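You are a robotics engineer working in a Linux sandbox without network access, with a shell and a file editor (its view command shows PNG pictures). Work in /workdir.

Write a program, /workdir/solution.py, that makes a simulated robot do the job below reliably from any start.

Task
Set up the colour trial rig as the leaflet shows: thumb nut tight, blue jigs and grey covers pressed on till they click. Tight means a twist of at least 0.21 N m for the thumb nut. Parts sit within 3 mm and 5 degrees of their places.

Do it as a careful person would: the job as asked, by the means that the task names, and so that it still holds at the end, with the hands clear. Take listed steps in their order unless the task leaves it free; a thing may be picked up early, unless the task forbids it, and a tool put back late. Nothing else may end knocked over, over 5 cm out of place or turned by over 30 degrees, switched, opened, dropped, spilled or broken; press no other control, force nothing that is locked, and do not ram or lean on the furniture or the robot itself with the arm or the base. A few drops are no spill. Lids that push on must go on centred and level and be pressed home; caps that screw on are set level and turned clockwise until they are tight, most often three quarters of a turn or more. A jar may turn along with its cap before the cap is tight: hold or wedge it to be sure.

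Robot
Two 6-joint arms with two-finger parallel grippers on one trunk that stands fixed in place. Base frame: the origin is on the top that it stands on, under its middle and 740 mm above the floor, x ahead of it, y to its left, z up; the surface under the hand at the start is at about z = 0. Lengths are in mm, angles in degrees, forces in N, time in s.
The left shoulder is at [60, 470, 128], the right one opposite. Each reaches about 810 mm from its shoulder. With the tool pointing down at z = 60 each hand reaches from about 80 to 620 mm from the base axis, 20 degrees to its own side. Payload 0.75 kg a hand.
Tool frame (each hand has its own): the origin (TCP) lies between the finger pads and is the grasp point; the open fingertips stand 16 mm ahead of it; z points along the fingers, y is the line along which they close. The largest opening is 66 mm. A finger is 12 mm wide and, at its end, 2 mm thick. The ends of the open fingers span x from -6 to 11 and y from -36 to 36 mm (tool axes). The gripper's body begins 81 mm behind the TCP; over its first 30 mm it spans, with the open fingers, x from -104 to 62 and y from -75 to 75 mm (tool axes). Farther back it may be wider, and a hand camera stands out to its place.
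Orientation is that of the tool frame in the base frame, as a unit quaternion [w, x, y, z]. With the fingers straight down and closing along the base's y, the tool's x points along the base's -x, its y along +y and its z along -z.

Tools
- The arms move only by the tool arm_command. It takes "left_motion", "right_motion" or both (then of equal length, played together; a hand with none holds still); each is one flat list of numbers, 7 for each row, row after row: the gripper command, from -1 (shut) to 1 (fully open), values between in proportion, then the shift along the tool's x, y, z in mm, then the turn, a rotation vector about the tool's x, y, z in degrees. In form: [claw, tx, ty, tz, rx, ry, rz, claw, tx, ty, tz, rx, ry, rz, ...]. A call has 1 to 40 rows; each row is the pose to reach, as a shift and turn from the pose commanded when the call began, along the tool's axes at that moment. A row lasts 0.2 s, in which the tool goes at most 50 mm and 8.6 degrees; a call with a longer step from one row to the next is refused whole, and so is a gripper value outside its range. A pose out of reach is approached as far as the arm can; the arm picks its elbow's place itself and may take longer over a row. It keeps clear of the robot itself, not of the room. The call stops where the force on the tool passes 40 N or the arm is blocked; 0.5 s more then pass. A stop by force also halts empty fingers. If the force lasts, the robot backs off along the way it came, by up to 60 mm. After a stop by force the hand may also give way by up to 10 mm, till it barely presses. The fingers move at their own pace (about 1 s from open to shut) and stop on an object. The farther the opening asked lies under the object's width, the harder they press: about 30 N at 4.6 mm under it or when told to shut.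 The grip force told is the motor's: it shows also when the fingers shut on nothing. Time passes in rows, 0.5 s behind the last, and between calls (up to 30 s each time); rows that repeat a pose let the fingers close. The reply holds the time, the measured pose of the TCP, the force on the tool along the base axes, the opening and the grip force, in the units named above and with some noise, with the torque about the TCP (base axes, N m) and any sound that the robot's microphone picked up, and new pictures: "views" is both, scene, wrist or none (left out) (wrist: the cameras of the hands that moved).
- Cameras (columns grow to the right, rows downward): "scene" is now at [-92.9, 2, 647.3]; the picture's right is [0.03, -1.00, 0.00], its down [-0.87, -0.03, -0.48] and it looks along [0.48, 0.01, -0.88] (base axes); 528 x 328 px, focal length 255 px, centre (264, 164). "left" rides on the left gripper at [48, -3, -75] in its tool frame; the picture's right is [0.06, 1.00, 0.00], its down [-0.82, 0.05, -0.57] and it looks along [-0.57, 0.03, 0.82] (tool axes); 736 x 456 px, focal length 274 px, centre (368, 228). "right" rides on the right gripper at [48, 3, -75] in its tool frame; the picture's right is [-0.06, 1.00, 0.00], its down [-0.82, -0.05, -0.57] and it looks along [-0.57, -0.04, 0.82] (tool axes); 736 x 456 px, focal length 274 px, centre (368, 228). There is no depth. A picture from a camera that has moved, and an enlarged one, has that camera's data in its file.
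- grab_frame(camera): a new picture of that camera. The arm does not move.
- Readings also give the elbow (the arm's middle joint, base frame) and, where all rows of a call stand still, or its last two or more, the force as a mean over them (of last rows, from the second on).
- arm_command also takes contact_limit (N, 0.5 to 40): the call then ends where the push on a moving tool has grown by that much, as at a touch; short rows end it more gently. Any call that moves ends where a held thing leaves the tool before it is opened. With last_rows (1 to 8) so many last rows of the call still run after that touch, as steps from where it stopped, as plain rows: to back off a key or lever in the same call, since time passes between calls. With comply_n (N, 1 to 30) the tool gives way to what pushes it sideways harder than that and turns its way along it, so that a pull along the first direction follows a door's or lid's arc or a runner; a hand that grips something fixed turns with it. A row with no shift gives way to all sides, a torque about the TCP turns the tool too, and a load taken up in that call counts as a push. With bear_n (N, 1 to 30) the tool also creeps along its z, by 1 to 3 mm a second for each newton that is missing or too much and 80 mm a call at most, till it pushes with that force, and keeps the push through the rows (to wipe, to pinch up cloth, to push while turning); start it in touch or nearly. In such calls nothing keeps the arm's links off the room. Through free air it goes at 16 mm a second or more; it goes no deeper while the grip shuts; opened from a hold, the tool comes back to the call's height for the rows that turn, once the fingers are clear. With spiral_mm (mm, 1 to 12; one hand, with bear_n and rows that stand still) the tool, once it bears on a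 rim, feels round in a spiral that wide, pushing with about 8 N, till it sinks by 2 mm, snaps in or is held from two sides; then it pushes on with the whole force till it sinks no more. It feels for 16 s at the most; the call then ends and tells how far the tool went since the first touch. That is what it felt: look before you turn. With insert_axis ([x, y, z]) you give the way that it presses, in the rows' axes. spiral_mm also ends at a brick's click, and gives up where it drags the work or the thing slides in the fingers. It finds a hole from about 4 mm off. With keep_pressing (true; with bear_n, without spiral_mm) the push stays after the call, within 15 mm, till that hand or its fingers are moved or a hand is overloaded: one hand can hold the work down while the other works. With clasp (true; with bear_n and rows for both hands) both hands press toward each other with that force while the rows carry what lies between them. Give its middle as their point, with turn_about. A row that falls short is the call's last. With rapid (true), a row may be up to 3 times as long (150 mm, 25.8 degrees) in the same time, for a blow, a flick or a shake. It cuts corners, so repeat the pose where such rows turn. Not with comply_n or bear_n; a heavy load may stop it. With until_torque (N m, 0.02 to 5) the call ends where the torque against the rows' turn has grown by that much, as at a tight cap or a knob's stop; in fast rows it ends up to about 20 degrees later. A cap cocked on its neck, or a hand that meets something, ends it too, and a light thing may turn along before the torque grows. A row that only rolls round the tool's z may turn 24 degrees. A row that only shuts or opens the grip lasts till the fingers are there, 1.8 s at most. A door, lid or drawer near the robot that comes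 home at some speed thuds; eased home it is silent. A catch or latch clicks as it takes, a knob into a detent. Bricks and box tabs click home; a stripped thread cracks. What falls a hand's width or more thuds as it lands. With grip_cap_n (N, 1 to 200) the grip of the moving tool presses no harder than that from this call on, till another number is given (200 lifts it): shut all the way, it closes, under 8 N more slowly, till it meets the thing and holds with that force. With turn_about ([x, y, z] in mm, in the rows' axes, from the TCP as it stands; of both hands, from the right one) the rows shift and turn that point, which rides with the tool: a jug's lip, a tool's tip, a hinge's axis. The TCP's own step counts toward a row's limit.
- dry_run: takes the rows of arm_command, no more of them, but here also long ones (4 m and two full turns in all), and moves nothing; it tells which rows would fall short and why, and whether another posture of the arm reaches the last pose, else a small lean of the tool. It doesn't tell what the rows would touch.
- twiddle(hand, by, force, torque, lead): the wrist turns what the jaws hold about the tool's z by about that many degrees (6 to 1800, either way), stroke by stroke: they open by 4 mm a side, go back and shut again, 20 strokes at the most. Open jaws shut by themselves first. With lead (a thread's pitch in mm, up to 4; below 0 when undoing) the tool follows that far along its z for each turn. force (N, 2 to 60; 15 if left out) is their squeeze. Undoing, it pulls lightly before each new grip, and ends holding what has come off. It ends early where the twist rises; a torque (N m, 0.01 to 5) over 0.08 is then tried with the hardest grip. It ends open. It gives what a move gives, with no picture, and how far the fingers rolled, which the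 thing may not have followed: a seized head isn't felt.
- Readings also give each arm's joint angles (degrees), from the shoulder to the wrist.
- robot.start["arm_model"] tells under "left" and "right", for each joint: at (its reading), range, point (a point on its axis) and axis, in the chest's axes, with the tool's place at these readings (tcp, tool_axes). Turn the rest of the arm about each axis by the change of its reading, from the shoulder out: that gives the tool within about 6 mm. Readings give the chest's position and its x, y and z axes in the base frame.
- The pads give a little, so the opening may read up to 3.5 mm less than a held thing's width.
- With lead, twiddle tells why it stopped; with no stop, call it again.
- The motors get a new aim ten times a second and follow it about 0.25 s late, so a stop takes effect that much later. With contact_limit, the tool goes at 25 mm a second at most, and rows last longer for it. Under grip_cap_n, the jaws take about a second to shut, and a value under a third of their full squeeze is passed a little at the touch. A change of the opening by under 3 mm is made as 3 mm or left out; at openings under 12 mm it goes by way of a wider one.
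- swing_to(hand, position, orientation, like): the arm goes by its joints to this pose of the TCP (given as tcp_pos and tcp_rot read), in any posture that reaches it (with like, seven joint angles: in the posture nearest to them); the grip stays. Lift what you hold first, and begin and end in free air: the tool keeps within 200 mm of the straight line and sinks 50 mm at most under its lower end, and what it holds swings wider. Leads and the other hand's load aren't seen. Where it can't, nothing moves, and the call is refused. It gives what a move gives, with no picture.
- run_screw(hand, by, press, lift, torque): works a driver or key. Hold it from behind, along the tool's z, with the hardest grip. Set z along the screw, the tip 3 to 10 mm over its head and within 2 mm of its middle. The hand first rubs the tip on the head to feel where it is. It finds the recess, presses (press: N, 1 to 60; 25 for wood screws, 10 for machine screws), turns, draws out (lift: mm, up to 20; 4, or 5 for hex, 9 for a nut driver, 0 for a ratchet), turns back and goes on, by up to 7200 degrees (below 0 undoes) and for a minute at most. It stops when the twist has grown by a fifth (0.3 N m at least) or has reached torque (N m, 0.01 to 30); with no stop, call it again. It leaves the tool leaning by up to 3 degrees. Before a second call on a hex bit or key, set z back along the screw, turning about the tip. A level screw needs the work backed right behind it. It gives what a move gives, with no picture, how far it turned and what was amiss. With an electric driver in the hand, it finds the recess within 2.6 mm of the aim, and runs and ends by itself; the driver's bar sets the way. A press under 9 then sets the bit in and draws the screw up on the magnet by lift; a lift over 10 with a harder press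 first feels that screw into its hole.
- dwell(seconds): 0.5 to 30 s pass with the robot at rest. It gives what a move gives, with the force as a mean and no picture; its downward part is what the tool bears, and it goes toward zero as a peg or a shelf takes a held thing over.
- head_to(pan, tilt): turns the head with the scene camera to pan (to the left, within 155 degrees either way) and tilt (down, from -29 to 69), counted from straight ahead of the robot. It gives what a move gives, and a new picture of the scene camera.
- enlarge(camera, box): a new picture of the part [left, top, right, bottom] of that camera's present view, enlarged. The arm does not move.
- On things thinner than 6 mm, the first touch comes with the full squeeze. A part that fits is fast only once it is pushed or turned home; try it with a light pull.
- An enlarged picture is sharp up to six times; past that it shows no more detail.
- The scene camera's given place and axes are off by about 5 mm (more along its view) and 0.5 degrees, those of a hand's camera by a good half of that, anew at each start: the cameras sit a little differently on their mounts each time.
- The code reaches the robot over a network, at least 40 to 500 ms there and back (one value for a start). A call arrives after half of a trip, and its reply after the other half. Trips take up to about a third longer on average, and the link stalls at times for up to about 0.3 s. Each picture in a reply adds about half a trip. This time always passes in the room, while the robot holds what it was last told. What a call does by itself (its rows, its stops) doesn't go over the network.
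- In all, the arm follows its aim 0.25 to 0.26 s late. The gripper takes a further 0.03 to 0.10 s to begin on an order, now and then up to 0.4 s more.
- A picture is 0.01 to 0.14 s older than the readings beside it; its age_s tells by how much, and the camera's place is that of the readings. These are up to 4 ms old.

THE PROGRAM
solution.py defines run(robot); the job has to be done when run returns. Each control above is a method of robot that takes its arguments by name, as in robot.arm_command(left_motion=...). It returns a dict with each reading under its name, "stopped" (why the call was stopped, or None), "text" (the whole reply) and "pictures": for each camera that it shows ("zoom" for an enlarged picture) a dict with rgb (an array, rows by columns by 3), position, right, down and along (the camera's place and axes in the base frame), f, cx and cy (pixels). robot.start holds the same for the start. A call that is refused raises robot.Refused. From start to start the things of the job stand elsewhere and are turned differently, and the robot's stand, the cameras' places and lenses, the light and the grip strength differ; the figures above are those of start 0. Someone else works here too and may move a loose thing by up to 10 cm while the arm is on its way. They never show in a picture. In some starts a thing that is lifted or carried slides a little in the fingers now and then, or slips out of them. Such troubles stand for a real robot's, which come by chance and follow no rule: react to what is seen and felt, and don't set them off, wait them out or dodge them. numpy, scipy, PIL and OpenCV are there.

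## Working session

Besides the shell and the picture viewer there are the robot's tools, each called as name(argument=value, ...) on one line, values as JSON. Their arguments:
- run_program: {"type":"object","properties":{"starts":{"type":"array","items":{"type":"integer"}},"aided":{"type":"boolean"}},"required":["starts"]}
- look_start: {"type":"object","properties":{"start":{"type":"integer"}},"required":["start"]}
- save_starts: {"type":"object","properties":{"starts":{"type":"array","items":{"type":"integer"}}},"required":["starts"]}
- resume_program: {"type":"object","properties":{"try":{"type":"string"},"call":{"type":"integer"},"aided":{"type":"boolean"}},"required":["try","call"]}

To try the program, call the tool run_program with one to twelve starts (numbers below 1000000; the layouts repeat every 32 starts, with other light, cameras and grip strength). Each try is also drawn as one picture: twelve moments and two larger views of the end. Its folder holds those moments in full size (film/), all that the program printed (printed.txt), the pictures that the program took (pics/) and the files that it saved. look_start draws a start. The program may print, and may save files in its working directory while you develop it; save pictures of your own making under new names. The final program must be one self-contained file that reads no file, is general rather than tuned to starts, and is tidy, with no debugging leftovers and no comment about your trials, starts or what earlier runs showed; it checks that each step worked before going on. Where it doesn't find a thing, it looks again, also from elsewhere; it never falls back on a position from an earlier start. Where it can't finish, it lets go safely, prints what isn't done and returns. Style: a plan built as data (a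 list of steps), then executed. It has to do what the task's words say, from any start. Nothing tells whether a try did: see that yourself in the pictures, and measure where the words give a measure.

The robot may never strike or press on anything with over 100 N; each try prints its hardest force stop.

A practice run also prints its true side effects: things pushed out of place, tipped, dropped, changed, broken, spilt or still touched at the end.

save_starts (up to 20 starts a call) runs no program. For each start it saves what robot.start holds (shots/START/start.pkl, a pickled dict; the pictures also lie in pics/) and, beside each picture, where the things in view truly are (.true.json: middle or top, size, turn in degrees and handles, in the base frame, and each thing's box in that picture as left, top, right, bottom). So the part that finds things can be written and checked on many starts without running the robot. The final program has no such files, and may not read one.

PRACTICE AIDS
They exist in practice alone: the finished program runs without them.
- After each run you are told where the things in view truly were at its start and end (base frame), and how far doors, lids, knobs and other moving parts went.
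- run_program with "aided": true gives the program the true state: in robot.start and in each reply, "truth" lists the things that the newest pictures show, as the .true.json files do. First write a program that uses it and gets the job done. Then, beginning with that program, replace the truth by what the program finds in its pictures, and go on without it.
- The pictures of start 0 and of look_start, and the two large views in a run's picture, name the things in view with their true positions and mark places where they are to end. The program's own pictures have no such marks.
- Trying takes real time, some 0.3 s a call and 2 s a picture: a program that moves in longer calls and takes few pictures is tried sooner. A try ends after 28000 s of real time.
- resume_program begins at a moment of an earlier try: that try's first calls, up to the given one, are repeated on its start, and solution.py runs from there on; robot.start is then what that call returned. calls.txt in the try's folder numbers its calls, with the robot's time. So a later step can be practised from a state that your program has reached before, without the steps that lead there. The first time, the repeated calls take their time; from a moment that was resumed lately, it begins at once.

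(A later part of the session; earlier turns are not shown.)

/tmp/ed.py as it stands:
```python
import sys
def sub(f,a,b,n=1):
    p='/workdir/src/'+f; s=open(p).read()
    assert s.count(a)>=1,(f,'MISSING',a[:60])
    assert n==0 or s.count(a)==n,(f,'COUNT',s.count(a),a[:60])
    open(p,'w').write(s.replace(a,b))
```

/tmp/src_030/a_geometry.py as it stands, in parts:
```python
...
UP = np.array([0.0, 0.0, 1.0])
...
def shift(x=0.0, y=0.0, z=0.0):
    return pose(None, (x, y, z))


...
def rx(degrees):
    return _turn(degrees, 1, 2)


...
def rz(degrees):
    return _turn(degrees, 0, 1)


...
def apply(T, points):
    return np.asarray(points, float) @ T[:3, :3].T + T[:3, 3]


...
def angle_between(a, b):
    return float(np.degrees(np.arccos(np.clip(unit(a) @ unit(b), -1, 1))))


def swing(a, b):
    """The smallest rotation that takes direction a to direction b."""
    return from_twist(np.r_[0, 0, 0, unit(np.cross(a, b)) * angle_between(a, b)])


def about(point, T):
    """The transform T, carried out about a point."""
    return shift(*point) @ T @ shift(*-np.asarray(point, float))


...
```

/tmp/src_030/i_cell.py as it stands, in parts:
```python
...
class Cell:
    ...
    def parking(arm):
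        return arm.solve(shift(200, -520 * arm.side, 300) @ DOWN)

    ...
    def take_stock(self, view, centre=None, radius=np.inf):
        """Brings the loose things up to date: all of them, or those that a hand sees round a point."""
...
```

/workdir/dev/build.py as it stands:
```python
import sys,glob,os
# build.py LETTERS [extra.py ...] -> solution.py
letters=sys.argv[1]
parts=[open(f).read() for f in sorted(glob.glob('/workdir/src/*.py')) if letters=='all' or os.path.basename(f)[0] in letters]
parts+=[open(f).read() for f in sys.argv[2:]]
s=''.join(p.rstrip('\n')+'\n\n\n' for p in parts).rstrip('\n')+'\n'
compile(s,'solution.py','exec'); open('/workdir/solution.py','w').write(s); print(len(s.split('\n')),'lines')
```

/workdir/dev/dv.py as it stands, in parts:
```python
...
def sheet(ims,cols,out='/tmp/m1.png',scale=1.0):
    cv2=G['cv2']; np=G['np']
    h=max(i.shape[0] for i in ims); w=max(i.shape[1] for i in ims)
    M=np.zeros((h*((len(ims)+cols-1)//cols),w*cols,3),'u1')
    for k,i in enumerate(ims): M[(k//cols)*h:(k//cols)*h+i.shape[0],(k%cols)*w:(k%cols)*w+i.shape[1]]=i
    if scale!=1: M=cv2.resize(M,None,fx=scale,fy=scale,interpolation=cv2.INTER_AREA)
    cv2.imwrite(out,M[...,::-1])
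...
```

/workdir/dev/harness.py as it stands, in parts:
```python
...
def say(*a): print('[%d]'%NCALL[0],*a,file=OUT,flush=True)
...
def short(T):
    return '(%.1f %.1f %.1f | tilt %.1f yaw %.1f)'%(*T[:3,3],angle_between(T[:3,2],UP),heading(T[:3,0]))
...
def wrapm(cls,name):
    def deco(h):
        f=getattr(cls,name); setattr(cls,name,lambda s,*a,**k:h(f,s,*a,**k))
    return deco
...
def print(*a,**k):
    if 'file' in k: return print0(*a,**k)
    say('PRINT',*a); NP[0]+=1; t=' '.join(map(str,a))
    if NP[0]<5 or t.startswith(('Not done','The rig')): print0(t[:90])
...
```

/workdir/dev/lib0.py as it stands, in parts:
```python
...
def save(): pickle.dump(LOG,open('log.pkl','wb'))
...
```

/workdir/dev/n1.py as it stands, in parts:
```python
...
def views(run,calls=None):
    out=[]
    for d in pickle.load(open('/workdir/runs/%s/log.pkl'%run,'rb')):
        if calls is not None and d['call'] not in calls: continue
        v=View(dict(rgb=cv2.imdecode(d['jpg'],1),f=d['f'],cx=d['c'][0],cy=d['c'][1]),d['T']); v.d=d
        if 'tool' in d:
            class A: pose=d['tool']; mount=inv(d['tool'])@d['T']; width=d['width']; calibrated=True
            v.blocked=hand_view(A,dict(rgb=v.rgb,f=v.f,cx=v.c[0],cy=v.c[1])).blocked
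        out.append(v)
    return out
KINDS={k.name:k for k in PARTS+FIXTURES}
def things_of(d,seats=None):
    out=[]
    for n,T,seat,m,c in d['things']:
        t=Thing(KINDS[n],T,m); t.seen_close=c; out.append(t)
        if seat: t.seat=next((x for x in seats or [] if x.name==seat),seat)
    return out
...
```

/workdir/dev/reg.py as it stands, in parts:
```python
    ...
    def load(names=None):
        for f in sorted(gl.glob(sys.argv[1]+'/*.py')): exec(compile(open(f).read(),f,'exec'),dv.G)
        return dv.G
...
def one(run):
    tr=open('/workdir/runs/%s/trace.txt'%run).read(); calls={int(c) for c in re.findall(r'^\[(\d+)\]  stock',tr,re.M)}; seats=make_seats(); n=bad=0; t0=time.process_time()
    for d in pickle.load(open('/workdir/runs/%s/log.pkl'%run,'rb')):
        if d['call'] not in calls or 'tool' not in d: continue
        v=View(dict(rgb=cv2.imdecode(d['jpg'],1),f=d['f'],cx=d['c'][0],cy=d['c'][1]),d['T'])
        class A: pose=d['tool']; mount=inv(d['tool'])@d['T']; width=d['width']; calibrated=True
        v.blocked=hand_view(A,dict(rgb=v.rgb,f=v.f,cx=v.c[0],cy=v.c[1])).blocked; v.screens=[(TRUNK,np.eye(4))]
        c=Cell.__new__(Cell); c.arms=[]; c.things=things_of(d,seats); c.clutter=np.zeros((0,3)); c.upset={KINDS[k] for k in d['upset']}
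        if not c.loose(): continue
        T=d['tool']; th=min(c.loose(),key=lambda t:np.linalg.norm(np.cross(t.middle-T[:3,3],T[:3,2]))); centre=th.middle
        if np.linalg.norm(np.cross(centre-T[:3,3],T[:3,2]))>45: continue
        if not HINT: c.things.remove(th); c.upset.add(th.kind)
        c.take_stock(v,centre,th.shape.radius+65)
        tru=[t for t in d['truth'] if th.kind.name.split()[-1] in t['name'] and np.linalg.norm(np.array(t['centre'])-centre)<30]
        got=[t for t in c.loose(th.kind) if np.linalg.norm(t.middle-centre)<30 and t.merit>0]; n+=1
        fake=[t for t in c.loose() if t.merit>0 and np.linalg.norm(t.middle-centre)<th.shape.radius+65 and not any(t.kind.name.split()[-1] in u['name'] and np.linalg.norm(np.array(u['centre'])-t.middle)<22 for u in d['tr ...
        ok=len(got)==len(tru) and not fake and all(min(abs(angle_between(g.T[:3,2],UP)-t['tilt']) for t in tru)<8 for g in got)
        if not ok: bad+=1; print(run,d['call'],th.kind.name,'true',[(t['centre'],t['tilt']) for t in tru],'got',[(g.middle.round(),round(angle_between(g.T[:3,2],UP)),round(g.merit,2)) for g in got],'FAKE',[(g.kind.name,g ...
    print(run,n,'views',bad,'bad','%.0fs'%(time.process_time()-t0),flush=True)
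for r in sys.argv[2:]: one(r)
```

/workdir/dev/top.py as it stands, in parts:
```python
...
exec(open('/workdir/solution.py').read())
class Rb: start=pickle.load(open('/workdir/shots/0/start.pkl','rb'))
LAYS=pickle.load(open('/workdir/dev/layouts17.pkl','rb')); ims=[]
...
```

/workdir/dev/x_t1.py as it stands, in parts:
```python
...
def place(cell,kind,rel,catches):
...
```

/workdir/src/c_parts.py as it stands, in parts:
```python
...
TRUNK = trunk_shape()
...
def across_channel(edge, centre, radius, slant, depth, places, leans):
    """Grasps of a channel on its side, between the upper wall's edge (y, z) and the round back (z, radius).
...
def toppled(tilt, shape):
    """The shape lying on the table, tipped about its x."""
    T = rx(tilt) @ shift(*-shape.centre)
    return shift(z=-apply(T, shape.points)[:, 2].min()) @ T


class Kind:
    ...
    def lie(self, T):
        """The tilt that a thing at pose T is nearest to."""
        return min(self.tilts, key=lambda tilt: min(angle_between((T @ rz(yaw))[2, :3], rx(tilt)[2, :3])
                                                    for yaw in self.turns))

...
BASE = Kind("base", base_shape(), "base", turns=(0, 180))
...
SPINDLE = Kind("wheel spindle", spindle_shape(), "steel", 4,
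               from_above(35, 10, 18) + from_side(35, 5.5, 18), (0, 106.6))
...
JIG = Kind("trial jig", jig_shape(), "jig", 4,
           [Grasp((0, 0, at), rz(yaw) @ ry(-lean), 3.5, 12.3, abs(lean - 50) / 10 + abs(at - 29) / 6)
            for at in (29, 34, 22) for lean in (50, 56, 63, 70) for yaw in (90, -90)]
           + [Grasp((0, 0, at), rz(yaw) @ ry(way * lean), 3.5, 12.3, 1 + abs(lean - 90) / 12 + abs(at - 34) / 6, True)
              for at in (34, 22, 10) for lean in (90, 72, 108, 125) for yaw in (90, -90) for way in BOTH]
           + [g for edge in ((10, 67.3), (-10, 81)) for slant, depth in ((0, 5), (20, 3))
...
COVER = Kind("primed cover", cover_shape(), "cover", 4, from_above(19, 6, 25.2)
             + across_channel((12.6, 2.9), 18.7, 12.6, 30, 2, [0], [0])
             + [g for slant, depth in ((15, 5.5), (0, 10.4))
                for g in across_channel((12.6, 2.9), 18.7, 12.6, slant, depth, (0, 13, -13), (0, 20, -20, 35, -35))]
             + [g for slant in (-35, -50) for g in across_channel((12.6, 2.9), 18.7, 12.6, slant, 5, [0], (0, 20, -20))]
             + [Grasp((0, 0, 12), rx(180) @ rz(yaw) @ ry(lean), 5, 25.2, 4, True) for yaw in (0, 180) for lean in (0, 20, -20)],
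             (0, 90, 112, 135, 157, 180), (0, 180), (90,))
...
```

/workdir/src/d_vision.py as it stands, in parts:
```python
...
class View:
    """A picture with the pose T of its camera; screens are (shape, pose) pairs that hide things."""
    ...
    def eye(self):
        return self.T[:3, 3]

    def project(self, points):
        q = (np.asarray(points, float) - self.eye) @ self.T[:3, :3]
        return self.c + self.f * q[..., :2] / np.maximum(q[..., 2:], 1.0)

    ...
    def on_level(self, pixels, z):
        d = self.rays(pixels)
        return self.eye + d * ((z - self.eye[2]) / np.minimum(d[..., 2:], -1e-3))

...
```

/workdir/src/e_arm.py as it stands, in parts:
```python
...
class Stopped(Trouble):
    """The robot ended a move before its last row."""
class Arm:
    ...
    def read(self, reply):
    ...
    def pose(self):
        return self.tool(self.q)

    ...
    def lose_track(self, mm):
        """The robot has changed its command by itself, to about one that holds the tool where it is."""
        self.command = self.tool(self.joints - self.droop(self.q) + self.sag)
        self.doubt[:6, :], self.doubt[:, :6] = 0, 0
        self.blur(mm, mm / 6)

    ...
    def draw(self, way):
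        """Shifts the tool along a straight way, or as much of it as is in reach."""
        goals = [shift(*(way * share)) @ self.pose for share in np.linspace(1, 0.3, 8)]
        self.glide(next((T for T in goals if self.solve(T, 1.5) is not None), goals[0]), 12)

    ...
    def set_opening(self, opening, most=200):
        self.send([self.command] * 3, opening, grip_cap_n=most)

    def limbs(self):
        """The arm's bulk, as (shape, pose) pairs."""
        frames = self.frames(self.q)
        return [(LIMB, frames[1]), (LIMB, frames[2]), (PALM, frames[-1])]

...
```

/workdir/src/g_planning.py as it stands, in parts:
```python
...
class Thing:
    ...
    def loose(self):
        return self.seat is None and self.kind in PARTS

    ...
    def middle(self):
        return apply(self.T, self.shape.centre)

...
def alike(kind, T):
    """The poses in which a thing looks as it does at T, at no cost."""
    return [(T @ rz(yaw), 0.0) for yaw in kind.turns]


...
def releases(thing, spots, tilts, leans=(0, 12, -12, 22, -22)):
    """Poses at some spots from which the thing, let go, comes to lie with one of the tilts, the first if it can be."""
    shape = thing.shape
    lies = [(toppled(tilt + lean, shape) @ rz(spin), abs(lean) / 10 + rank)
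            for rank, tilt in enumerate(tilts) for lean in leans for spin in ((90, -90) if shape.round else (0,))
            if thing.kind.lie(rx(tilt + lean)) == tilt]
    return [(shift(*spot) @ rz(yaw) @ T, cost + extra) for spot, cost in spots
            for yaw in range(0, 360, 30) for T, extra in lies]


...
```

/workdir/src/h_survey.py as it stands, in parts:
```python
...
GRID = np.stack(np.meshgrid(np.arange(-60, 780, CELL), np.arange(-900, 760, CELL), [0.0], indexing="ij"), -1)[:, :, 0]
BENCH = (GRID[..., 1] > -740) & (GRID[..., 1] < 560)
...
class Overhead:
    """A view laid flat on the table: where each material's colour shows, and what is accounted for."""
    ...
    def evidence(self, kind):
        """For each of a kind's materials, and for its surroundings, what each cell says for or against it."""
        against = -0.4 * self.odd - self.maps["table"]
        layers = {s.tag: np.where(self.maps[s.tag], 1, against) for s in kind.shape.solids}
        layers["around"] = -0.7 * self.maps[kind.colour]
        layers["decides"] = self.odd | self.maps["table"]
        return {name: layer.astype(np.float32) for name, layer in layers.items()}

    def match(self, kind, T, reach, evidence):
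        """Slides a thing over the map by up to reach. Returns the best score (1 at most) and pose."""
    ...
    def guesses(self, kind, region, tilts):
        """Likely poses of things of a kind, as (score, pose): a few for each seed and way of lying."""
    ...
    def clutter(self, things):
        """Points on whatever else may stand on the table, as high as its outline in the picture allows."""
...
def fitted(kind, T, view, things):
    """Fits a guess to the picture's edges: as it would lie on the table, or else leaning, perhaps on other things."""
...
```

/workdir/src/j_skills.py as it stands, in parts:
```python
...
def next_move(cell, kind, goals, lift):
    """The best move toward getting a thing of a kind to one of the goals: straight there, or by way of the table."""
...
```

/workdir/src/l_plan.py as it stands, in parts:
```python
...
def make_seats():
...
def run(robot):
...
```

```bash
cd /workdir; python3 - <<'E'
s=open('dev/reg.py').read()
a=s.index("        fake=["); b=s.index("    print(run,n,")
s=s[:a]+'''        line=re.findall(r'^\\[%d\\]  stock.*'%d['call'],tr,re.M)[0]; old=[(k,np.array(p.split(),float),int(t)) for k,m,p,t in re.findall(r'(\\w+) (\\d\\.\\d\\d) \\[([^\\]]*)\\] t(\\d+)',line)]
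        known=[(t['name'].split()[-1],np.array(t['centre']),t['tilt']) for t in d['truth']]; known+=[o for o in old if not any(k==o[0] and np.linalg.norm(p-o[1])<22 for k,p,t in known)]
        name=th.kind.name.split()[-1]; tru=[(p.round(),t) for k,p,t in known if k==name and np.linalg.norm(p-centre)<30]
        fake=[t for t in c.loose() if t.merit>0 and np.linalg.norm(t.middle-centre)<th.shape.radius+65 and not any(t.kind.name.split()[-1]==k and np.linalg.norm(p-t.middle)<22 for k,p,_ in known)]
        ok=len(got)==len(tru) and not fake and all(min(abs(angle_between(g.T[:3,2],UP)-t) for p,t in tru)<10 for g in got)
        if not ok: bad+=1; print(run[-7:],d['call'],name,'true',*['%s t%d'%x for x in tru],'got',*['%s t%d %.2f'%(g.middle.round(),angle_between(g.T[:3,2],UP),g.merit) for g in got],*['FAKE %s %s %.2f'%(g.kind.name,g.middle.round(),g.merit) for g in fake],flush=True)
'''+s[b:]
open('dev/reg.py','w').write(s)
E
export HINT=0; (for r in 2 5 8 10; do timeout 500 python3 dev/reg.py src 030_start$r; done > /tmp/r1.txt 2>&1 &  for r in 11 12 13 15; do timeout 500 python3 dev/reg.py src 030_start$r; done > /tmp/r2.txt 2>&1; wait); cut -c1-150 /tmp/r1.txt /tmp/r2.txt | awk '{k=$1" "$3" "$5$6$7; if(k!=p)print; p=k}' | head -50
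```

```text
_start2 1216 cover true [ 322. -366.   21.] t171 got [ 324. -365.   12.] t108 0.78
030_start2 61 views 2 bad 73s
030_start5 31 views 0 bad 29s
_start8 638 cover true got [ 130. -102.   15.] t0 0.75 FAKE primed cover [ 130. -102.   15.] 0.75
_start8 885 cover true [ 381. -125.  166.] t0 got FAKE primed cover [378. -82.  88.] 0.89
030_start8 38 views 2 bad 45s
start10 142 spindle true [120. 333.  41.] t0 got
030_start10 76 views 72 bad 35s
030_start11 9 views 0 bad 5s
030_start12 108 views 0 bad 191s
030_start13 51 views 0 bad 38s
030_start15 45 views 0 bad 39s
```

```bash
cd /workdir; ls dev shots | tr '\n' ' '; python3 - <<'E'
from PIL import Image
import glob
fs=[glob.glob('/workdir/runs/030_start2/v_%d_stock.jpg'%c)[0] for c in (1156,1216)]
M=Image.new('RGB',(1000,400))
for k,f in enumerate(fs): M.paste(Image.open(f).crop((243,20,493,220)).resize((500,400),Image.LANCZOS),(500*k,0))
M.save('/tmp/m.png')
E
```

```text
dev: build.py cal1.py cal2.py cal3.py cal4.py col.pkl col.py d2.py d3.py det.py dv.py fake.py fing.py fing2.py gridhand.py harness.py kf.py layouts17.pkl layouts2.pkl layouts5.pkl layouts9.pkl lib0.py m1.py m2.py m3.py mont.py n1.py plan.py press.py reg.py resume.py shapefit.py stiff.py sv.py t1.py top.py tr.sh x_dry.py x_fric.py x_nut.py x_orbit.py x_seats.py x_short.py x_survey.py x_t1.py x_t2.py x_t3.py x_t4.py yaws.py  shots: 0 1 10 11 12 13 14 15 16 17 18 19 2 20 21 3 32 33 34 35 36 37 38 39 4 5 6 64 65 66 67 68 69 7 70 71 8 9 
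```

View /tmp/m.png

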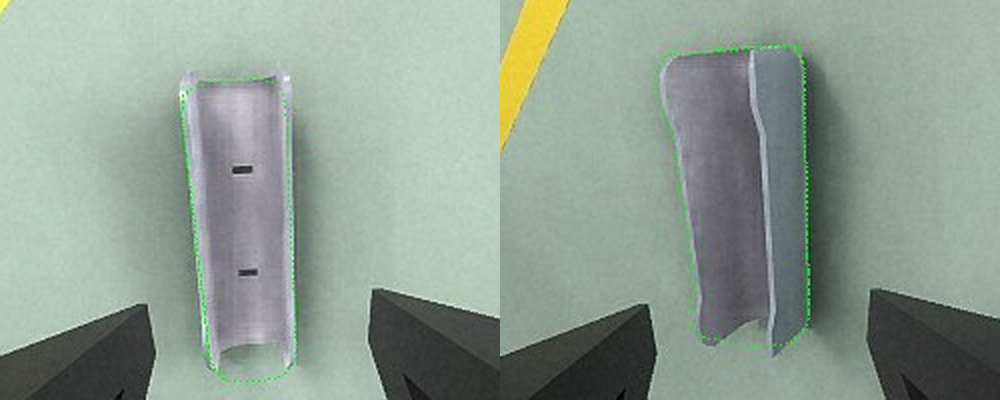

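```bash
cd /workdir; cat > /tmp/a.py <<'E'
import sys; sys.path.insert(0,'/workdir/dev')
from n1 import *
ims=[]
for v in views('030_start2',[1156,1216]):
    print([t for t in v.d['truth'] if 'cover' in t['name'] and t['tilt']>100])
    v.screens=[(TRUNK,np.eye(4))]; th=[t for t in things_of(v.d,make_seats()) if not t.loose]; flat=Overhead(v,th)
    region=BENCH&(np.linalg.norm(GRID-v.on_level(v.project((322,-366,15)),0),axis=2)<100); ev=flat.evidence(COVER); R=[]
    for s,T in flat.guesses(COVER,region,COVER.tilts):
        F=fitted(COVER,T,v,th); sc=flat.match(COVER,F.T,2,ev)[0]; R.append((0.4*sc+0.6*F.support,F))
        print(COVER.lie(T),'%.2f'%s,'->','%.0f'%angle_between(F.T[:3,2],UP),apply(F.T,COVER.shape.centre).round(0),'sup %.2f col %.2f merit %.2f'%(F.support,sc,R[-1][0]))
    for m,F in sorted(R,key=lambda r:-r[0])[:2]: ims.append(draw(v,COVER.shape,F.T,k=2)[40:440,560:910])
sheet(ims,4)
E
python3 /tmp/a.py
```

```text
[{'name': 'primed cover', 'centre': [322.0, -366.0, 21.0], 'size': [72.0, 25.0, 31.0], 'yaw': 52.0, 'tilt': 171, 'foot_top_z': [0.0, 42.0]}]
0 0.76 -> 0 [ 324. -361.   16.] sup 0.61 col 0.75 merit 0.67
90 0.62 -> 90 [ 322. -361.   13.] sup 0.56 col 0.62 merit 0.58
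90 0.61 -> 90 [ 325. -363.   13.] sup 0.57 col 0.59 merit 0.58
112 0.55 -> 112 [ 323. -365.   14.] sup 0.53 col 0.53 merit 0.53
112 0.53 -> 112 [ 323. -361.   14.] sup 0.58 col 0.52 merit 0.56
135 0.49 -> 149 [ 323. -362.   18.] sup 0.50 col 0.51 merit 0.51
135 0.49 -> 135 [ 322. -360.   15.] sup 0.23 col 0.43 merit 0.31
157 0.61 -> 157 [ 315. -358.   15.] sup 0.34 col 0.52 merit 0.41
157 0.63 -> 157 [ 322. -364.   15.] sup 0.48 col 0.59 merit 0.53
180 0.81 -> 180 [ 322. -363.   15.] sup 0.89 col 0.79 merit 0.85
180 0.81 -> 180 [ 322. -363.   15.] sup 0.89 col 0.79 merit 0.85
[{'name': 'primed cover', 'centre': [322.0, -366.0, 21.0], 'size': [72.0, 25.0, 31.0], 'yaw': 52.0, 'tilt': 171, 'foot_top_z': [0.0, 42.0]}]
0 0.78 -> 0 [ 324. -365.   16.] sup 0.69 col 0.77 merit 0.72
90 0.77 -> 90 [ 326. -366.   13.] sup 0.65 col 0.78 merit 0.71
90 0.74 -> 90 [ 324. -365.   12.] sup 0.76 col 0.73 merit 0.75
112 0.78 -> 112 [ 326. -366.   14.] sup 0.56 col 0.77 merit 0.64
112 0.77 -> 109 [ 324. -365.   12.] sup 0.85 col 0.79 merit 0.82
135 0.88 -> 133 [ 321. -362.   24.] sup 0.49 col 0.75 merit 0.59
135 0.78 -> 127 [ 319. -361.   27.] sup 0.75 col 0.58 merit 0.68
157 0.88 -> 178 [ 321. -363.   17.] sup 0.82 col 0.80 merit 0.81
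157 0.72 -> 157 [ 322. -364.   15.] sup 0.64 col 0.72 merit 0.67
180 0.79 -> 180 [ 321. -363.   16.] sup 0.78 col 0.79 merit 0.78
180 0.79 -> 180 [ 321. -363.   16.] sup 0.78 col 0.79 merit 0.78
```

View /tmp/m1.png

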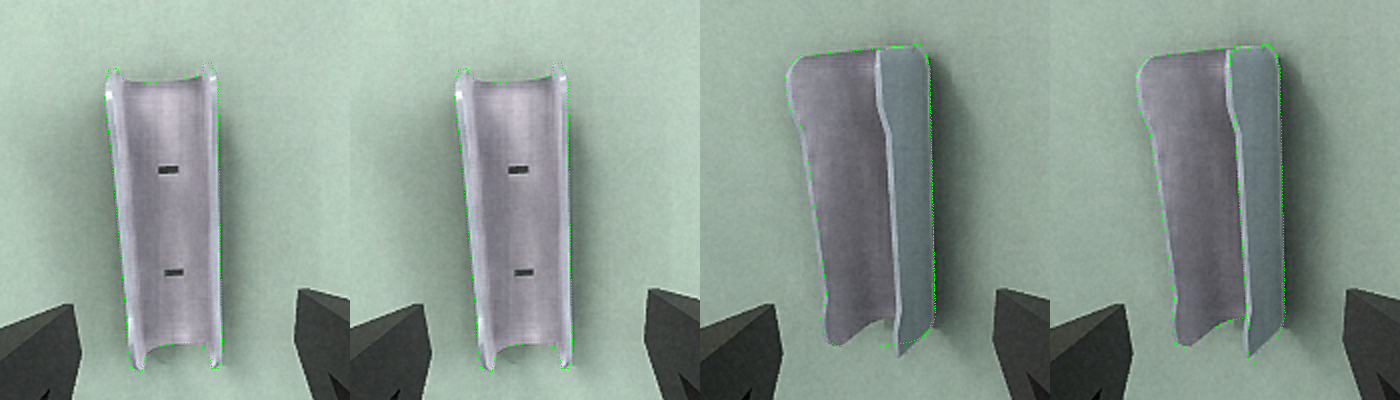

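```bash
cd /workdir; cat > dev/pl.py <<'E'
import sys; sys.path.insert(0,'/workdir/dev')
from n1 import *
class R0: start=pickle.load(open('/workdir/shots/0/start.pkl','rb'))
def cell_of(run,index=-1):
    L=[d for d in pickle.load(open('/workdir/runs/%s/log.pkl'%run,'rb')) if d['arm']=='scene']; d=L[index]
    seats=make_seats(); c=Cell(R0,seats); c.things=things_of(d,seats); c.rig=next(t for t in c.things if t.kind is BASE); c.upset={KINDS[k] for k in d['upset']}
    for t in c.things:
        if t.seat: t.seat.thing=t
    for a in c.arms: a.joints=c.parking(a)
    v=View(dict(rgb=cv2.imdecode(d['jpg'],1),f=d['f'],cx=d['c'][0],cy=d['c'][1]),d['T']); v.screens=[(TRUNK,np.eye(4))]+[l for a in c.arms for l in a.limbs()]
    c.clutter=c.take_stock(v).clutter(c.things); c.v=v
    return c
def goals_of(c,seat):
    goal=c.rig.T@seat.T
    return [(goal @ rz(yaw), abs(yaw) / 180) for yaw in range(-180, 180, 15)] if seat.kind is JIG else alike(seat.kind, goal)
def chain(c,seat,n=6):
    out=[]; t0=time.process_time()
    for _ in range(n):
        try: m=next_move(c,seat.kind,goals_of(c,seat),seat.catches[0])
        except Trouble as e: out.append('NOWAY'); break
        t=m.thing; out.append('%s%d:g%d c%.0f->%s'%('' if t.kind is seat.kind else t.kind.name,t.kind.lie(t.T),t.kind.grasps.index(m.pick.grasp),m.cost,'FINAL' if m.final else '%.0f'%angle_between(m.put.place[:3,2],UP)))
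        if m.final: break
        P=m.put.place; lie=t.kind.lie(P); level=min((rx(lie)@rz(y) for y in t.kind.turns),key=lambda R:angle_between(R[2,:3],P[2,:3]))
        P=about(apply(P,t.shape.centre),swing(P[:3,:3]@level[2,:3],UP))@P; t.T=shift(z=-apply(P,t.shape.points)[:,2].min())@P
    return ' | '.join(out)+'  %.0fs'%(time.process_time()-t0)
E
cat > /tmp/a.py <<'E'
import sys; sys.path.insert(0,'/workdir/dev')
from pl import *
c=cell_of('030_start11'); print([(t.kind.name,t.middle.round(),t.kind.lie(t.T)) for t in c.loose(SPINDLE)])
seat=next(s for s in c.seats if not s.thing); print(seat.name, chain(c,seat),flush=True)
c=cell_of('030_start2'); print([(t.kind.name,t.middle.round(),t.kind.lie(t.T)) for t in c.loose()])
seat=next(s for s in c.seats if not s.thing); t=c.loose(COVER)[0]
for tilt in (112,135,157,180):
    for xy,yaw in (((322,-366),52),((200,150),-20)):
        t.T=shift(*xy)@rz(yaw)@toppled(tilt,COVER.shape); print(tilt,xy,chain(c,seat),flush=True)
E
timeout 570 python3 /tmp/a.py
```

```text
[('wheel spindle', array([246., 458.,  15.]), 106.6)]
near right spindle 106:g12 c17->107 | 106:g19 c9->12 | 0:g2 c1->FINAL  10s
[('primed cover', array([150., -85.,  15.]), 0)]
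112 (322, -366) NOWAY  2s
112 (200, 150) NOWAY  3s
135 (322, -366) 135:g70 c7->112 | NOWAY  5s
135 (200, 150) 135:g73 c7->112 | NOWAY  5s
157 (322, -366) 157:g76 c9->135 | 135:g70 c6->112 | NOWAY  7s
157 (200, 150) 157:g79 c9->135 | 135:g73 c6->112 | NOWAY  7s
180 (322, -366) 180:g85 c10->157 | 157:g79 c8->135 | 135:g73 c6->112 | NOWAY  5s
180 (200, 150) 180:g82 c11->157 | 157:g76 c8->135 | 135:g70 c6->112 | NOWAY  7s
```

```bash
cd /workdir; cat > /tmp/a.py <<'E'
import sys; sys.path.insert(0,'/tmp')
from ed import sub
sub('g_planning.py','''    lies = [(toppled(tilt + lean, shape) @ rz(spin), abs(lean) / 10 + rank)
            for rank, tilt in enumerate(tilts) for lean in leans for spin in ((90, -90) if shape.round else (0,))
            if thing.kind.lie(rx(tilt + lean)) == tilt]
''','''    lies = [(shift(z=height) @ toppled(tilt + lean, shape) @ rz(spin), abs(lean) / 10 + height / 4 - 2 * gain)
            for gain, tilt in enumerate(reversed(tilts)) for lean in leans if thing.kind.lie(rx(tilt + lean)) == tilt
            for spin in ((90, -90) if shape.round else (0,)) for height in ((0, 6) if tilt and not lean else (0,))]
''')
sub('c_parts.py','''             + [g for slant in (-35, -50) for g in across_channel((12.6, 2.9), 18.7, 12.6, slant, 5, [0], (0, 20, -20))]
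''','''             + [g for slant in (0, -35, -50) for g in across_channel((12.6, 2.9), 18.7, 12.6, slant, 4, [0], (0, 20, -20))]
''')
E
python3 /tmp/a.py; cat > /tmp/a.py <<'E'
import sys; sys.path.insert(0,'/workdir/dev')
from pl import *
c=cell_of('030_start2'); seat=next(s for s in c.seats if not s.thing); t=c.loose(COVER)[0]
for tilt in (90,112,135,157,180):
    for xy,yaw in (((322,-366),52),((200,150),-20)):
        t.T=shift(*xy)@rz(yaw)@toppled(tilt,COVER.shape); print(tilt,xy,chain(c,seat),flush=True)
for k,g in enumerate(COVER.grasps):
    if k>=69 and k%6==3: print(k,g.T[:3,2].round(2),round(g.width,1),round(g.cost,1))
E
timeout 570 python3 /tmp/a.py
```

```text
90 (322, -366) 90:g8 c8->22 | 0:g2 c2->FINAL  2s
90 (200, 150) 90:g9 c8->22 | 0:g4 c3->FINAL  1s
112 (322, -366) 112:g70 c6->90 | 90:g8 c8->22 | 0:g2 c2->FINAL  1s
112 (200, 150) 112:g73 c6->90 | 90:g70 c10->90 | 90:g8 c7->22 | 0:g4 c3->FINAL  55s
135 (322, -366) 135:g76 c5->112 | 112:g70 c5->90 | 90:g8 c8->22 | 0:g2 c2->FINAL  4s
135 (200, 150) 135:g79 c5->112 | 112:g70 c7->90 | 90:g8 c7->22 | 0:g4 c3->FINAL  3s
157 (322, -366) 157:g82 c5->135 | 135:g76 c4->112 | 112:g70 c5->90 | 90:g8 c8->22 | 0:g2 c2->FINAL  3s
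157 (200, 150) 157:g85 c5->135 | 135:g79 c4->112 | 112:g70 c7->90 | 90:g8 c7->22 | 0:g4 c3->FINAL  4s
180 (322, -366) 180:g91 c6->157 | 157:g85 c4->135 | 135:g79 c4->112 | 112:g73 c5->90 | 90:g9 c7->22 | 0:g2 c1->FINAL  4s
180 (200, 150) 180:g91 c7->135 | 135:g79 c4->112 | 112:g70 c7->90 | 90:g8 c7->22 | 0:g4 c3->FINAL  3s
69 [-0.57 -0.82 -0.  ] 28.4 6.8
75 [-0.34 -0.94 -0.  ] 28.4 4.0
81 [-0.34 -0.77  0.54] 32.8 2.3
87 [-0.34 -0.6   0.72] 32.4 3.3
93 [-0.34  0.    0.94] 25.2 4
```

```bash
cd /workdir; sed -i 's/for height in ((0, 6) if tilt/for height in ((0, 9) if tilt/; s/abs(lean) \/ 10 + height \/ 4 - 2 \* gain/abs(lean) \/ 10 + height \/ 6 - 2 * gain/' src/g_planning.py; grep -h -A1 "!!" runs/030_start*/trace.txt | grep -A1 -i "left the\|leaves\|slipp" | grep -v "^--" | cut -c1-170 | head -14; cat dev/x_short.py | head -30
```

```text
[135]    !! arm_command stopped in row 9 (left hand): the held thing left the tool; the commanded pose is now the measured one {'heard': 'thud', 'stopped in row 9 (left h
[135]    TEXT clock: 293.7 | left joints allow a turn about the tool's z of: [170.0, -170.0] | heard: thud | stopped in row 9 (left hand): the held thing left the tool; t
[107]    !! arm_command stopped in row 5 (left hand): the held thing left the tool; the commanded pose is now the measured one {'stopped in row 5 (left hand)': 'the held 
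[107]   l n=19 to [296.2 -36.  116.1] err [  0.6 318.6  25.2] 14.3deg F [-1.  0. -2.] Mz -0.02 w 0.0 
[489]    !! arm_command stopped in row 6 (right hand): the held thing left the tool; the commanded pose is now the measured one {'stopped in row 6 (right hand)': 'the hel
[489]   r n=5 to [ 421.1 -139.9   53.3] err [ 1.4 -0.9 -2. ] 0.5deg F [1. 2. 1.] Mz -0.15 w 0.0 
[621]    !! arm_command stopped in row 14 (right hand): the held thing left the tool; the commanded pose is now the measured one {'heard': 'thud', 'stopped in row 14 (rig
[621]    TEXT clock: 1187.7 | right joints allow a turn about the tool's z of: [160.0, -190.0] | heard: thud | stopped in row 14 (right hand): the held thing left the too
[163]    !! arm_command stopped in row 5 (left hand): the held thing left the tool; the commanded pose is now the measured one {'stopped in row 5 (left hand)': 'the held 
[163]   l n=4 to [476.  293.2  38.6] err [ 1.1 -0.7  1.8] 0.4deg F [-2.  1.  1.] Mz 0.01 w 0.0 
[773]    !! arm_command stopped in row 5 (right hand): the held thing left the tool; the commanded pose is now the measured one {'stopped in row 5 (right hand)': 'the hel
[773]   r n=4 to [ 259.7 -350.9   45.1] err [-2.9 -2.1 -3.5] 0.7deg F [ 1. -0. -1.] Mz -0.04 w 0.0 

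seats0=make_seats
def make_seats(): return [s for s in seats0() if s.kind in (SPINDLE,JIG,COVER) and s.name.startswith(('far right','near left'))]
```

```bash
cd /workdir; cat > dev/x_drop.py <<'E'
RNG=[None]; ARMED=[None]; SEEN=set()
put_on1=put_on
def put_on(cell,seat):
    if RNG[0] is None: RNG[0]=np.random.default_rng(int(abs(cell.rig.T[:2,3].sum())*1000))
    if seat.name not in SEEN:
        SEEN.add(seat.name); ARMED[0]=(seat.kind,) if RNG[0].random()<(1 if seat.kind.count==1 else 0.6) else None
    put_on1(cell,seat)
@wrapm(Arm,'follow')
def _(f,s,path,*a,**k):
    if ARMED[0] and s.load and len(path)>8 and k.get('free',True) and (s.load.thing.kind is not COVER or RNG[0].random()<0.6):
        ARMED[0]=None; n=int(RNG[0].integers(2,min(len(path)-4,16)))
        f(s,path[:n],*a,**k); say('INJECT',s.load.thing.kind.name,short(s.pose@s.load.grip))
        s.set_opening(s.width+12); s.set_opening(0); s.lose_track(5); raise Stopped('injected drop')
    return f(s,path,*a,**k)
E
python3 dev/build.py all dev/harness.py dev/x_drop.py; cp -r src /tmp/src_033
```

```text
2440 lines
```

run_program(starts=[10,11,12,1,14,16], aided=true)

```text
start 10: the program ran to its end; ended at 1038 s after 540 calls; force stops 0; side effects: none; picture: runs/033_start10/film.png
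truly, at the start (base frame, mm): drive wheel middle [109.0, -62.0, 12.0], turned -112.0 degrees; spray shield middle [445.0, 146.0, 10.0], turned -93.0 degrees; wheel spindle middle [120.0, 333.0, 41.0], turned -115.0 degrees; drip cone middle [502.0, -114.0, 10.0], turned -71.0 degrees; wheel spindle middle [287.0, 92.0, 41.0], turned -179.0 degrees; drip cone middle [157.0, -165.0, 10.0], turned -154.0 degrees; wheel spindle middle [349.0, 312.0, 41.0], turned 6.0 degrees; drip cone middle [362.0, -335.0, 10.0], turned 89.0 degrees; wheel spindle middle [583.0, 235.0, 41.0], turned -164.0 degrees; drip cone middle [254.0, -233.0, 10.0], turned 52.0 degrees; thumb nut middle [482.0, -14.0, 8.0], turned 23.0 degrees; trial jig middle [243.0, -479.0, 8.0], turned 32.0 degrees; primed cover middle [212.0, -60.0, 12.0], turned 128.0 degrees; trial jig middle [522.0, -539.0, 8.0], turned 118.0 degrees; primed cover middle [208.0, -561.0, 12.0], turned 74.0 degrees; trial jig middle [575.0, -402.0, 8.0], turned -112.0 degrees
truly, at the end (base frame, mm): spray shield middle [339.0, -80.0, 65.0], turned 0.0 degrees; wheel spindle middle [381.0, -122.0, 71.0], turned -139.0 degrees; drip cone middle [165.0, 9.0, 10.0], turned -26.0 degrees; wheel spindle middle [380.0, -37.0, 71.0], turned 170.0 degrees; drip cone middle [157.0, -165.0, 10.0], turned -154.0 degrees; wheel spindle middle [296.0, -38.0, 71.0], turned -40.0 degrees; drip cone middle [362.0, -335.0, 10.0], turned 89.0 degrees; wheel spindle middle [296.0, -122.0, 71.0], turned 137.0 degrees; drip cone middle [254.0, -233.0, 10.0], turned 52.0 degrees; thumb nut middle [385.0, -61.0, 66.0], turned 2.0 degrees; trial jig middle [243.0, -479.0, 8.0], turned 32.0 degrees; primed cover middle [197.0, -114.0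, 12.0], turned 116.0 degrees; trial jig middle [522.0, -539.0, 8.0], turned 118.0 degrees; primed cover middle [208.0, -561.0, 12.0], turned 74.0 degrees; trial jig middle [575.0, -402.0, 8.0], turned -112.0 degrees; primed cover middle [250.0, -378.0, 12.0], turned -154.0 degrees
Could not put on the drive wheel: the drive wheel was missed.
Could not put on the drive wheel: injected drop.
Could not put on the drive wheel: the right arm stopped: stopped in row 6 (right hand): th
Could not put on the far left spindle: injected drop.
Not done: put on the thumb nut; run down the thumb nut; tighten the thumb nut; put on the

start 11: the program ran to its end; ended at 1530 s after 796 calls; force stops 1, the hardest at 40 N; side effects: none; picture: runs/033_start11/film.png
truly, at the start (base frame, mm): drive wheel middle [93.0, 127.0, 12.0], turned 59.0 degrees; spray shield middle [421.0, 245.0, 10.0], turned -84.0 degrees; wheel spindle middle [178.0, 337.0, 41.0], turned 70.0 degrees; drip cone middle [475.0, -27.0, 10.0], turned 153.0 degrees; wheel spindle middle [224.0, 425.0, 41.0], turned -104.0 degrees; drip cone middle [503.0, -96.0, 10.0], turned -25.0 degrees; wheel spindle middle [359.0, 380.0, 41.0], turned -9.0 degrees; drip cone middle [174.0, -51.0, 10.0], turned 33.0 degrees; wheel spindle middle [616.0, 327.0, 41.0], turned 164.0 degrees; drip cone middle [343.0, -147.0, 10.0], turned 17.0 degrees; thumb nut middle [173.0, 230.0, 8.0], turned -131.0 degrees; trial jig middle [243.0, 76.0, 19.0], turned 179.0 degrees; primed cover middle [481.0, 55.0, 12.0], turned 16.0 degrees; trial jig middle [566.0, -259.0, 8.0], turned 59.0 degrees; primed cover middle [279.0, -267.0, 12.0], turned 170.0 degrees; trial jig middle [359.0, -202.0, 8.0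], turned 70.0 degrees
truly, at the end (base frame, mm): drive wheel middle [338.0, 21.0, 42.0], turned 89.0 degrees; spray shield middle [421.0, 245.0, 10.0], turned -84.0 degrees; wheel spindle middle [264.0, 548.0, 19.0], turned -116.0 degrees; drip cone middle [475.0, -27.0, 10.0], turned 153.0 degrees; wheel spindle middle [381.0, 62.0, 71.0], turned -152.0 degrees; drip cone middle [503.0, -96.0, 10.0], turned -25.0 degrees; wheel spindle middle [381.0, -23.0, 71.0], turned 95.0 degrees; drip cone middle [174.0, -51.0, 10.0], turned 33.0 degrees; wheel spindle middle [296.0, 62.0, 71.0], turned 90.0 degrees; drip cone middle [343.0, -147.0, 10.0], turned 17.0 degrees; thumb nut middle [173.0, 230.0, 8.0], turned -131.0 degrees; trial jig middle [269.0, 191.0, 10.0], turned 59.0 degrees; primed cover middle [187.0, -168.0, 12.0], turned -91.0 degrees; trial jig middle [566.0, -259.0, 8.0], turned 59.0 degrees; primed cover middle [279.0, -267.0, 12.0], turned 170.0 degrees; trial jig middle [359.0, -202.0, 8.0], turned 70.0 degrees
Could not put on the drive wheel: injected drop.
Could not put on the far left spindle: injected drop.
Could not put on the far left spindle: the left arm stopped: stopped in row 1 (left hand):
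Could not put on the far left spindle: the far left spindle is not in its place.
Not done: put on the near right spindle; put on the spray shield; put on the thumb nut; ru

start 12: the program ran to its end; ended at 791 s after 347 calls; force stops 4, the hardest at 45 N; side effects: none; picture: runs/033_start12/film.png
truly, at the start (base frame, mm): drive wheel middle [267.0, 58.0, 12.0], turned 6.0 degrees; spray shield middle [443.0, 151.0, 10.0], turned -91.0 degrees; wheel spindle middle [155.0, 34.0, 41.0], turned -99.0 degrees; drip cone middle [466.0, -120.0, 10.0], turned -40.0 degrees; wheel spindle middle [129.0, 319.0, 41.0], turned 82.0 degrees; drip cone middle [488.0, -189.0, 10.0], turned 155.0 degrees; wheel spindle middle [139.0, 113.0, 41.0], turned 76.0 degrees; drip cone middle [627.0, -363.0, 10.0], turned 20.0 degrees; wheel spindle middle [275.0, 247.0, 41.0], turned 77.0 degrees; drip cone middle [75.0, -325.0, 10.0], turned 41.0 degrees; thumb nut middle [492.0, -38.0, 8.0], turned 141.0 degrees; trial jig middle [162.0, -283.0, 8.0], turned 159.0 degrees; primed cover middle [298.0, -542.0, 12.0], turned 10.0 degrees; trial jig middle [527.0, -496.0, 8.0], turned -159.0 degrees; primed cover middle [368.0, -242.0, 12.0], turned -167.0 degrees; trial jig middle [265.0, -283.0, 8.0], turned 14.0 degrees
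truly, at the end (base frame, mm): drive wheel middle [309.0, 192.0, 12.0], turned 19.0 degrees; spray shield middle [443.0, 151.0, 10.0], turned -91.0 degrees; wheel spindle middle [155.0, 34.0, 41.0], turned -99.0 degrees; drip cone middle [466.0, -120.0, 10.0], turned -40.0 degrees; wheel spindle middle [129.0, 319.0, 41.0], turned 82.0 degrees; drip cone middle [488.0, -189.0, 10.0], turned 155.0 degrees; wheel spindle middle [139.0, 113.0, 41.0], turned 76.0 degrees; drip cone middle [627.0, -363.0, 10.0], turned 20.0 degrees; wheel spindle middle [272.0, 260.0, 41.0], turned 65.0 degrees; drip cone middle [75.0, -325.0, 10.0], turned 41.0 degrees; thumb nut middle [492.0, -38.0, 8.0], turned 141.0 degrees; trial jig middle [162.0, -283.0, 8.0], turned 159.0 degrees; primed cover middle [298.0, -542.0, 12.0], turned 10.0 degrees; trial jig middle [527.0, -496.0, 8.0], turned -159.0 degrees; primed cover middle [368.0, -242.0, 12.0], turned -167.0 degrees; trial jig middle [265.0, -283.0, 8.0], turned 14.0 degrees
Could not put on the drive wheel: injected drop.
Could not put on the drive wheel: the left arm stopped: stopped in row 4 (left hand): the 
Could not put on the drive wheel: the left arm stopped: stopped in row 2 (left hand): the 
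Could not put on the drive wheel: the left arm stopped: stopped in row 4 (left hand): the 
Not done: put on the drive wheel; put on the far left spindle; put on the near left spindl

start 1: the program ran to its end; ended at 2900 s after 1402 calls; force stops 0; side effects: tt cover3 is still touched; picture: runs/033_start1/film.png
truly, at the start (base frame, mm): drive wheel middle [174.0, 94.0, 12.0], turned 66.0 degrees; spray shield middle [371.0, 256.0, 10.0], turned -13.0 degrees; wheel spindle middle [189.0, 417.0, 41.0], turned 73.0 degrees; drip cone middle [493.0, 71.0, 10.0], turned 10.0 degrees; wheel spindle middle [169.0, 296.0, 41.0], turned -95.0 degrees; drip cone middle [311.0, -317.0, 10.0], turned -45.0 degrees; wheel spindle middle [463.0, 424.0, 41.0], turned -96.0 degrees; drip cone middle [223.0, -73.0, 10.0], turned -78.0 degrees; wheel spindle middle [642.0, 338.0, 41.0], turned -106.0 degrees; drip cone middle [144.0, -311.0, 10.0], turned 108.0 degrees; thumb nut middle [500.0, -63.0, 8.0], turned -51.0 degrees; trial jig middle [506.0, -385.0, 8.0], turned -86.0 degrees; primed cover middle [256.0, -426.0, 12.0], turned -41.0 degrees; trial jig middle [282.0, -154.0, 8.0], turned -161.0 degrees; primed cover middle [346.0, -444.0, 12.0], turned -136.0 degrees; trial jig middle [569.0, -308.0, 8.0], turned -64.0 degrees
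truly, at the end (base frame, mm): drive wheel middle [338.0, 20.0, 42.0], turned 169.0 degrees; spray shield middle [338.0, 20.0, 65.0], turned -90.0 degrees; wheel spindle middle [295.0, 63.0, 71.0], turned 54.0 degrees; drip cone middle [295.0, 62.0, 68.0], turned -85.0 degrees; drip cone middle [380.0, -22.0, 68.0], turned -16.0 degrees; wheel spindle middle [295.0, -23.0, 71.0], turned 155.0 degrees; wheel spindle middle [381.0, -22.0, 71.0], turned -121.0 degrees; drip cone middle [295.0, -23.0, 68.0], turned 108.0 degrees; thumb nut middle [338.0, 20.0, 82.0], turned -51.0 degrees; trial jig middle [295.0, -23.0, 130.0], turned -89.0 degrees; primed cover middle [260.0, -174.0, 13.0], turned 61.0 degrees; trial jig middle [380.0, 63.0, 130.0], turned -91.0 degrees; primed cover middle [295.0, 63.0, 168.0], turned -90.0 degrees; trial jig middle [381.0, -22.0, 130.0], turned -75.0 degrees; primed cover middle [380.0, 63.0, 168.0], turned 89.0 degrees; trial jig middle [295.0, 63.0, 130.0], turned -90.0 degrees
Could not put on the drive wheel: injected drop.
Could not put on the far left spindle: injected drop.
Could not put on the near left spindle: injected drop.
Could not put on the spray shield: injected drop.
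Not done: put on the far right cover; press home the far right cover; straighten the far r

start 14: the program ran to its end; ended at 1743 s after 826 calls; force stops 0; side effects: none; picture: runs/033_start14/film.png
truly, at the start (base frame, mm): drive wheel middle [79.0, 177.0, 12.0], turned -1.0 degrees; spray shield middle [438.0, 45.0, 10.0], turned -90.0 degrees; wheel spindle middle [246.0, 70.0, 41.0], turned 178.0 degrees; drip cone middle [498.0, -223.0, 10.0], turned 131.0 degrees; wheel spindle middle [579.0, 192.0, 41.0], turned 53.0 degrees; drip cone middle [244.0, -41.0, 10.0], turned 129.0 degrees; wheel spindle middle [597.0, 109.0, 41.0], turned 169.0 degrees; drip cone middle [266.0, -379.0, 10.0], turned -122.0 degrees; wheel spindle middle [302.0, 161.0, 41.0], turned 170.0 degrees; drip cone middle [542.0, -611.0, 10.0], turned 81.0 degrees; thumb nut middle [516.0, -155.0, 8.0], turned -126.0 degrees; trial jig middle [217.0, -588.0, 8.0], turned 128.0 degrees; primed cover middle [227.0, -271.0, 12.0], turned -23.0 degrees; trial jig middle [373.0, -249.0, 49.0], turned 114.0 degrees; primed cover middle [94.0, -316.0, 12.0], turned 176.0 degrees; trial jig middle [426.0, -614.0, 8.0], turned 173.0 degrees
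truly, at the end (base frame, mm): spray shield middle [338.0, -180.0, 65.0], turned 90.0 degrees; wheel spindle middle [296.0, -222.0, 71.0], turned 71.0 degrees; drip cone middle [415.0, -190.0, 68.0], turned 119.0 degrees; wheel spindle middle [296.0, -137.0, 71.0], turned 24.0 degrees; drip cone middle [381.0, -137.0, 68.0], turned 147.0 degrees; drip cone middle [381.0, -222.0, 68.0], turned -87.0 degrees; drip cone middle [296.0, -137.0, 68.0], turned 157.0 degrees; thumb nut middle [338.0, -180.0, 82.0], turned -175.0 degrees; trial jig middle [217.0, -588.0, 8.0], turned 128.0 degrees; primed cover middle [227.0, -271.0, 12.0], turned -23.0 degrees; trial jig middle [148.0, 11.0, 8.0], turned 180.0 degrees; primed cover middle [94.0, -316.0, 12.0], turned 176.0 degrees; trial jig middle [426.0, -614.0, 8.0], turned 173.0 degrees; primed cover middle [181.0, -172.0, 12.0], turned -98.0 degrees; trial jig middle [464.0, -418.0, 18.0], turned -91.0 degrees; primed cover middle [277.0, -481.0, 12.0], turned -14.0 degrees
Could not put on the drive wheel: injected drop.
Could not put on the far left spindle: injected drop.
Could not put on the near left spindle: injected drop.
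Could not put on the far right spindle: injected drop.
Not done: put on the near right cone; put on the far left jig; turn the far left jig; pres

start 16: the program ran to its end; ended at 2531 s after 1259 calls; force stops 0; side effects: tt spindle3 was dropped, not set down; tt spindle1 was dropped, not set down; tt drive was dropped, not set down; tt shield was dropped, not set down; picture: runs/033_start16/film.png
truly, at the start (base frame, mm): drive wheel middle [170.0, 236.0, 12.0], turned 54.0 degrees; spray shield middle [387.0, 205.0, 10.0], turned -97.0 degrees; wheel spindle middle [115.0, 103.0, 41.0], turned 53.0 degrees; drip cone middle [454.0, -37.0, 10.0], turned -109.0 degrees; wheel spindle middle [203.0, 371.0, 41.0], turned -113.0 degrees; drip cone middle [435.0, -141.0, 10.0], turned -46.0 degrees; wheel spindle middle [391.0, 347.0, 41.0], turned 134.0 degrees; drip cone middle [360.0, -140.0, 10.0], turned -28.0 degrees; wheel spindle middle [534.0, 302.0, 41.0], turned -29.0 degrees; drip cone middle [181.0, -340.0, 10.0], turned -127.0 degrees; thumb nut middle [212.0, 102.0, 8.0], turned -30.0 degrees; trial jig middle [358.0, -306.0, 12.0], turned -9.0 degrees; primed cover middle [56.0, -285.0, 12.0], turned -130.0 degrees; trial jig middle [277.0, -445.0, 8.0], turned 147.0 degrees; primed cover middle [151.0, -149.0, 12.0], turned -128.0 degrees; trial jig middle [306.0, -200.0, 8.0], turned -85.0 degrees
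truly, at the end (base frame, mm): spray shield middle [287.0, -30.0, 65.0], turned 180.0 degrees; wheel spindle middle [330.0, 12.0, 71.0], turned 101.0 degrees; drip cone middle [245.0, -72.0, 68.0], turned -51.0 degrees; wheel spindle middle [330.0, -72.0, 71.0], turned -157.0 degrees; drip cone middle [330.0, 13.0, 68.0], turned -2.0 degrees; drip cone middle [245.0, 13.0, 68.0], turned -59.0 degrees; wheel spindle middle [246.0, -72.0, 71.0], turned -14.0 degrees; drip cone middle [330.0, -72.0, 68.0], turned -104.0 degrees; thumb nut middle [288.0, -30.0, 82.0], turned -31.0 degrees; trial jig middle [246.0, -72.0, 130.0], turned -91.0 degrees; primed cover middle [330.0, 12.0, 168.0], turned -90.0 degrees; trial jig middle [330.0, -72.0, 130.0], turned -90.0 degrees; primed cover middle [245.0, 13.0, 168.0], turned -90.0 degrees; trial jig middle [245.0, 13.0, 130.0], turned -91.0 degrees; primed cover middle [246.0, -72.0, 168.0], turned 89.0 degrees; trial jig middle [330.0, 12.0, 130.0], turned -90.0 degrees
Could not put on the drive wheel: injected drop.
Could not put on the far left spindle: injected drop.
Could not put on the near left spindle: injected drop.
Could not put on the spray shield: injected drop.
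The rig is set up.
```

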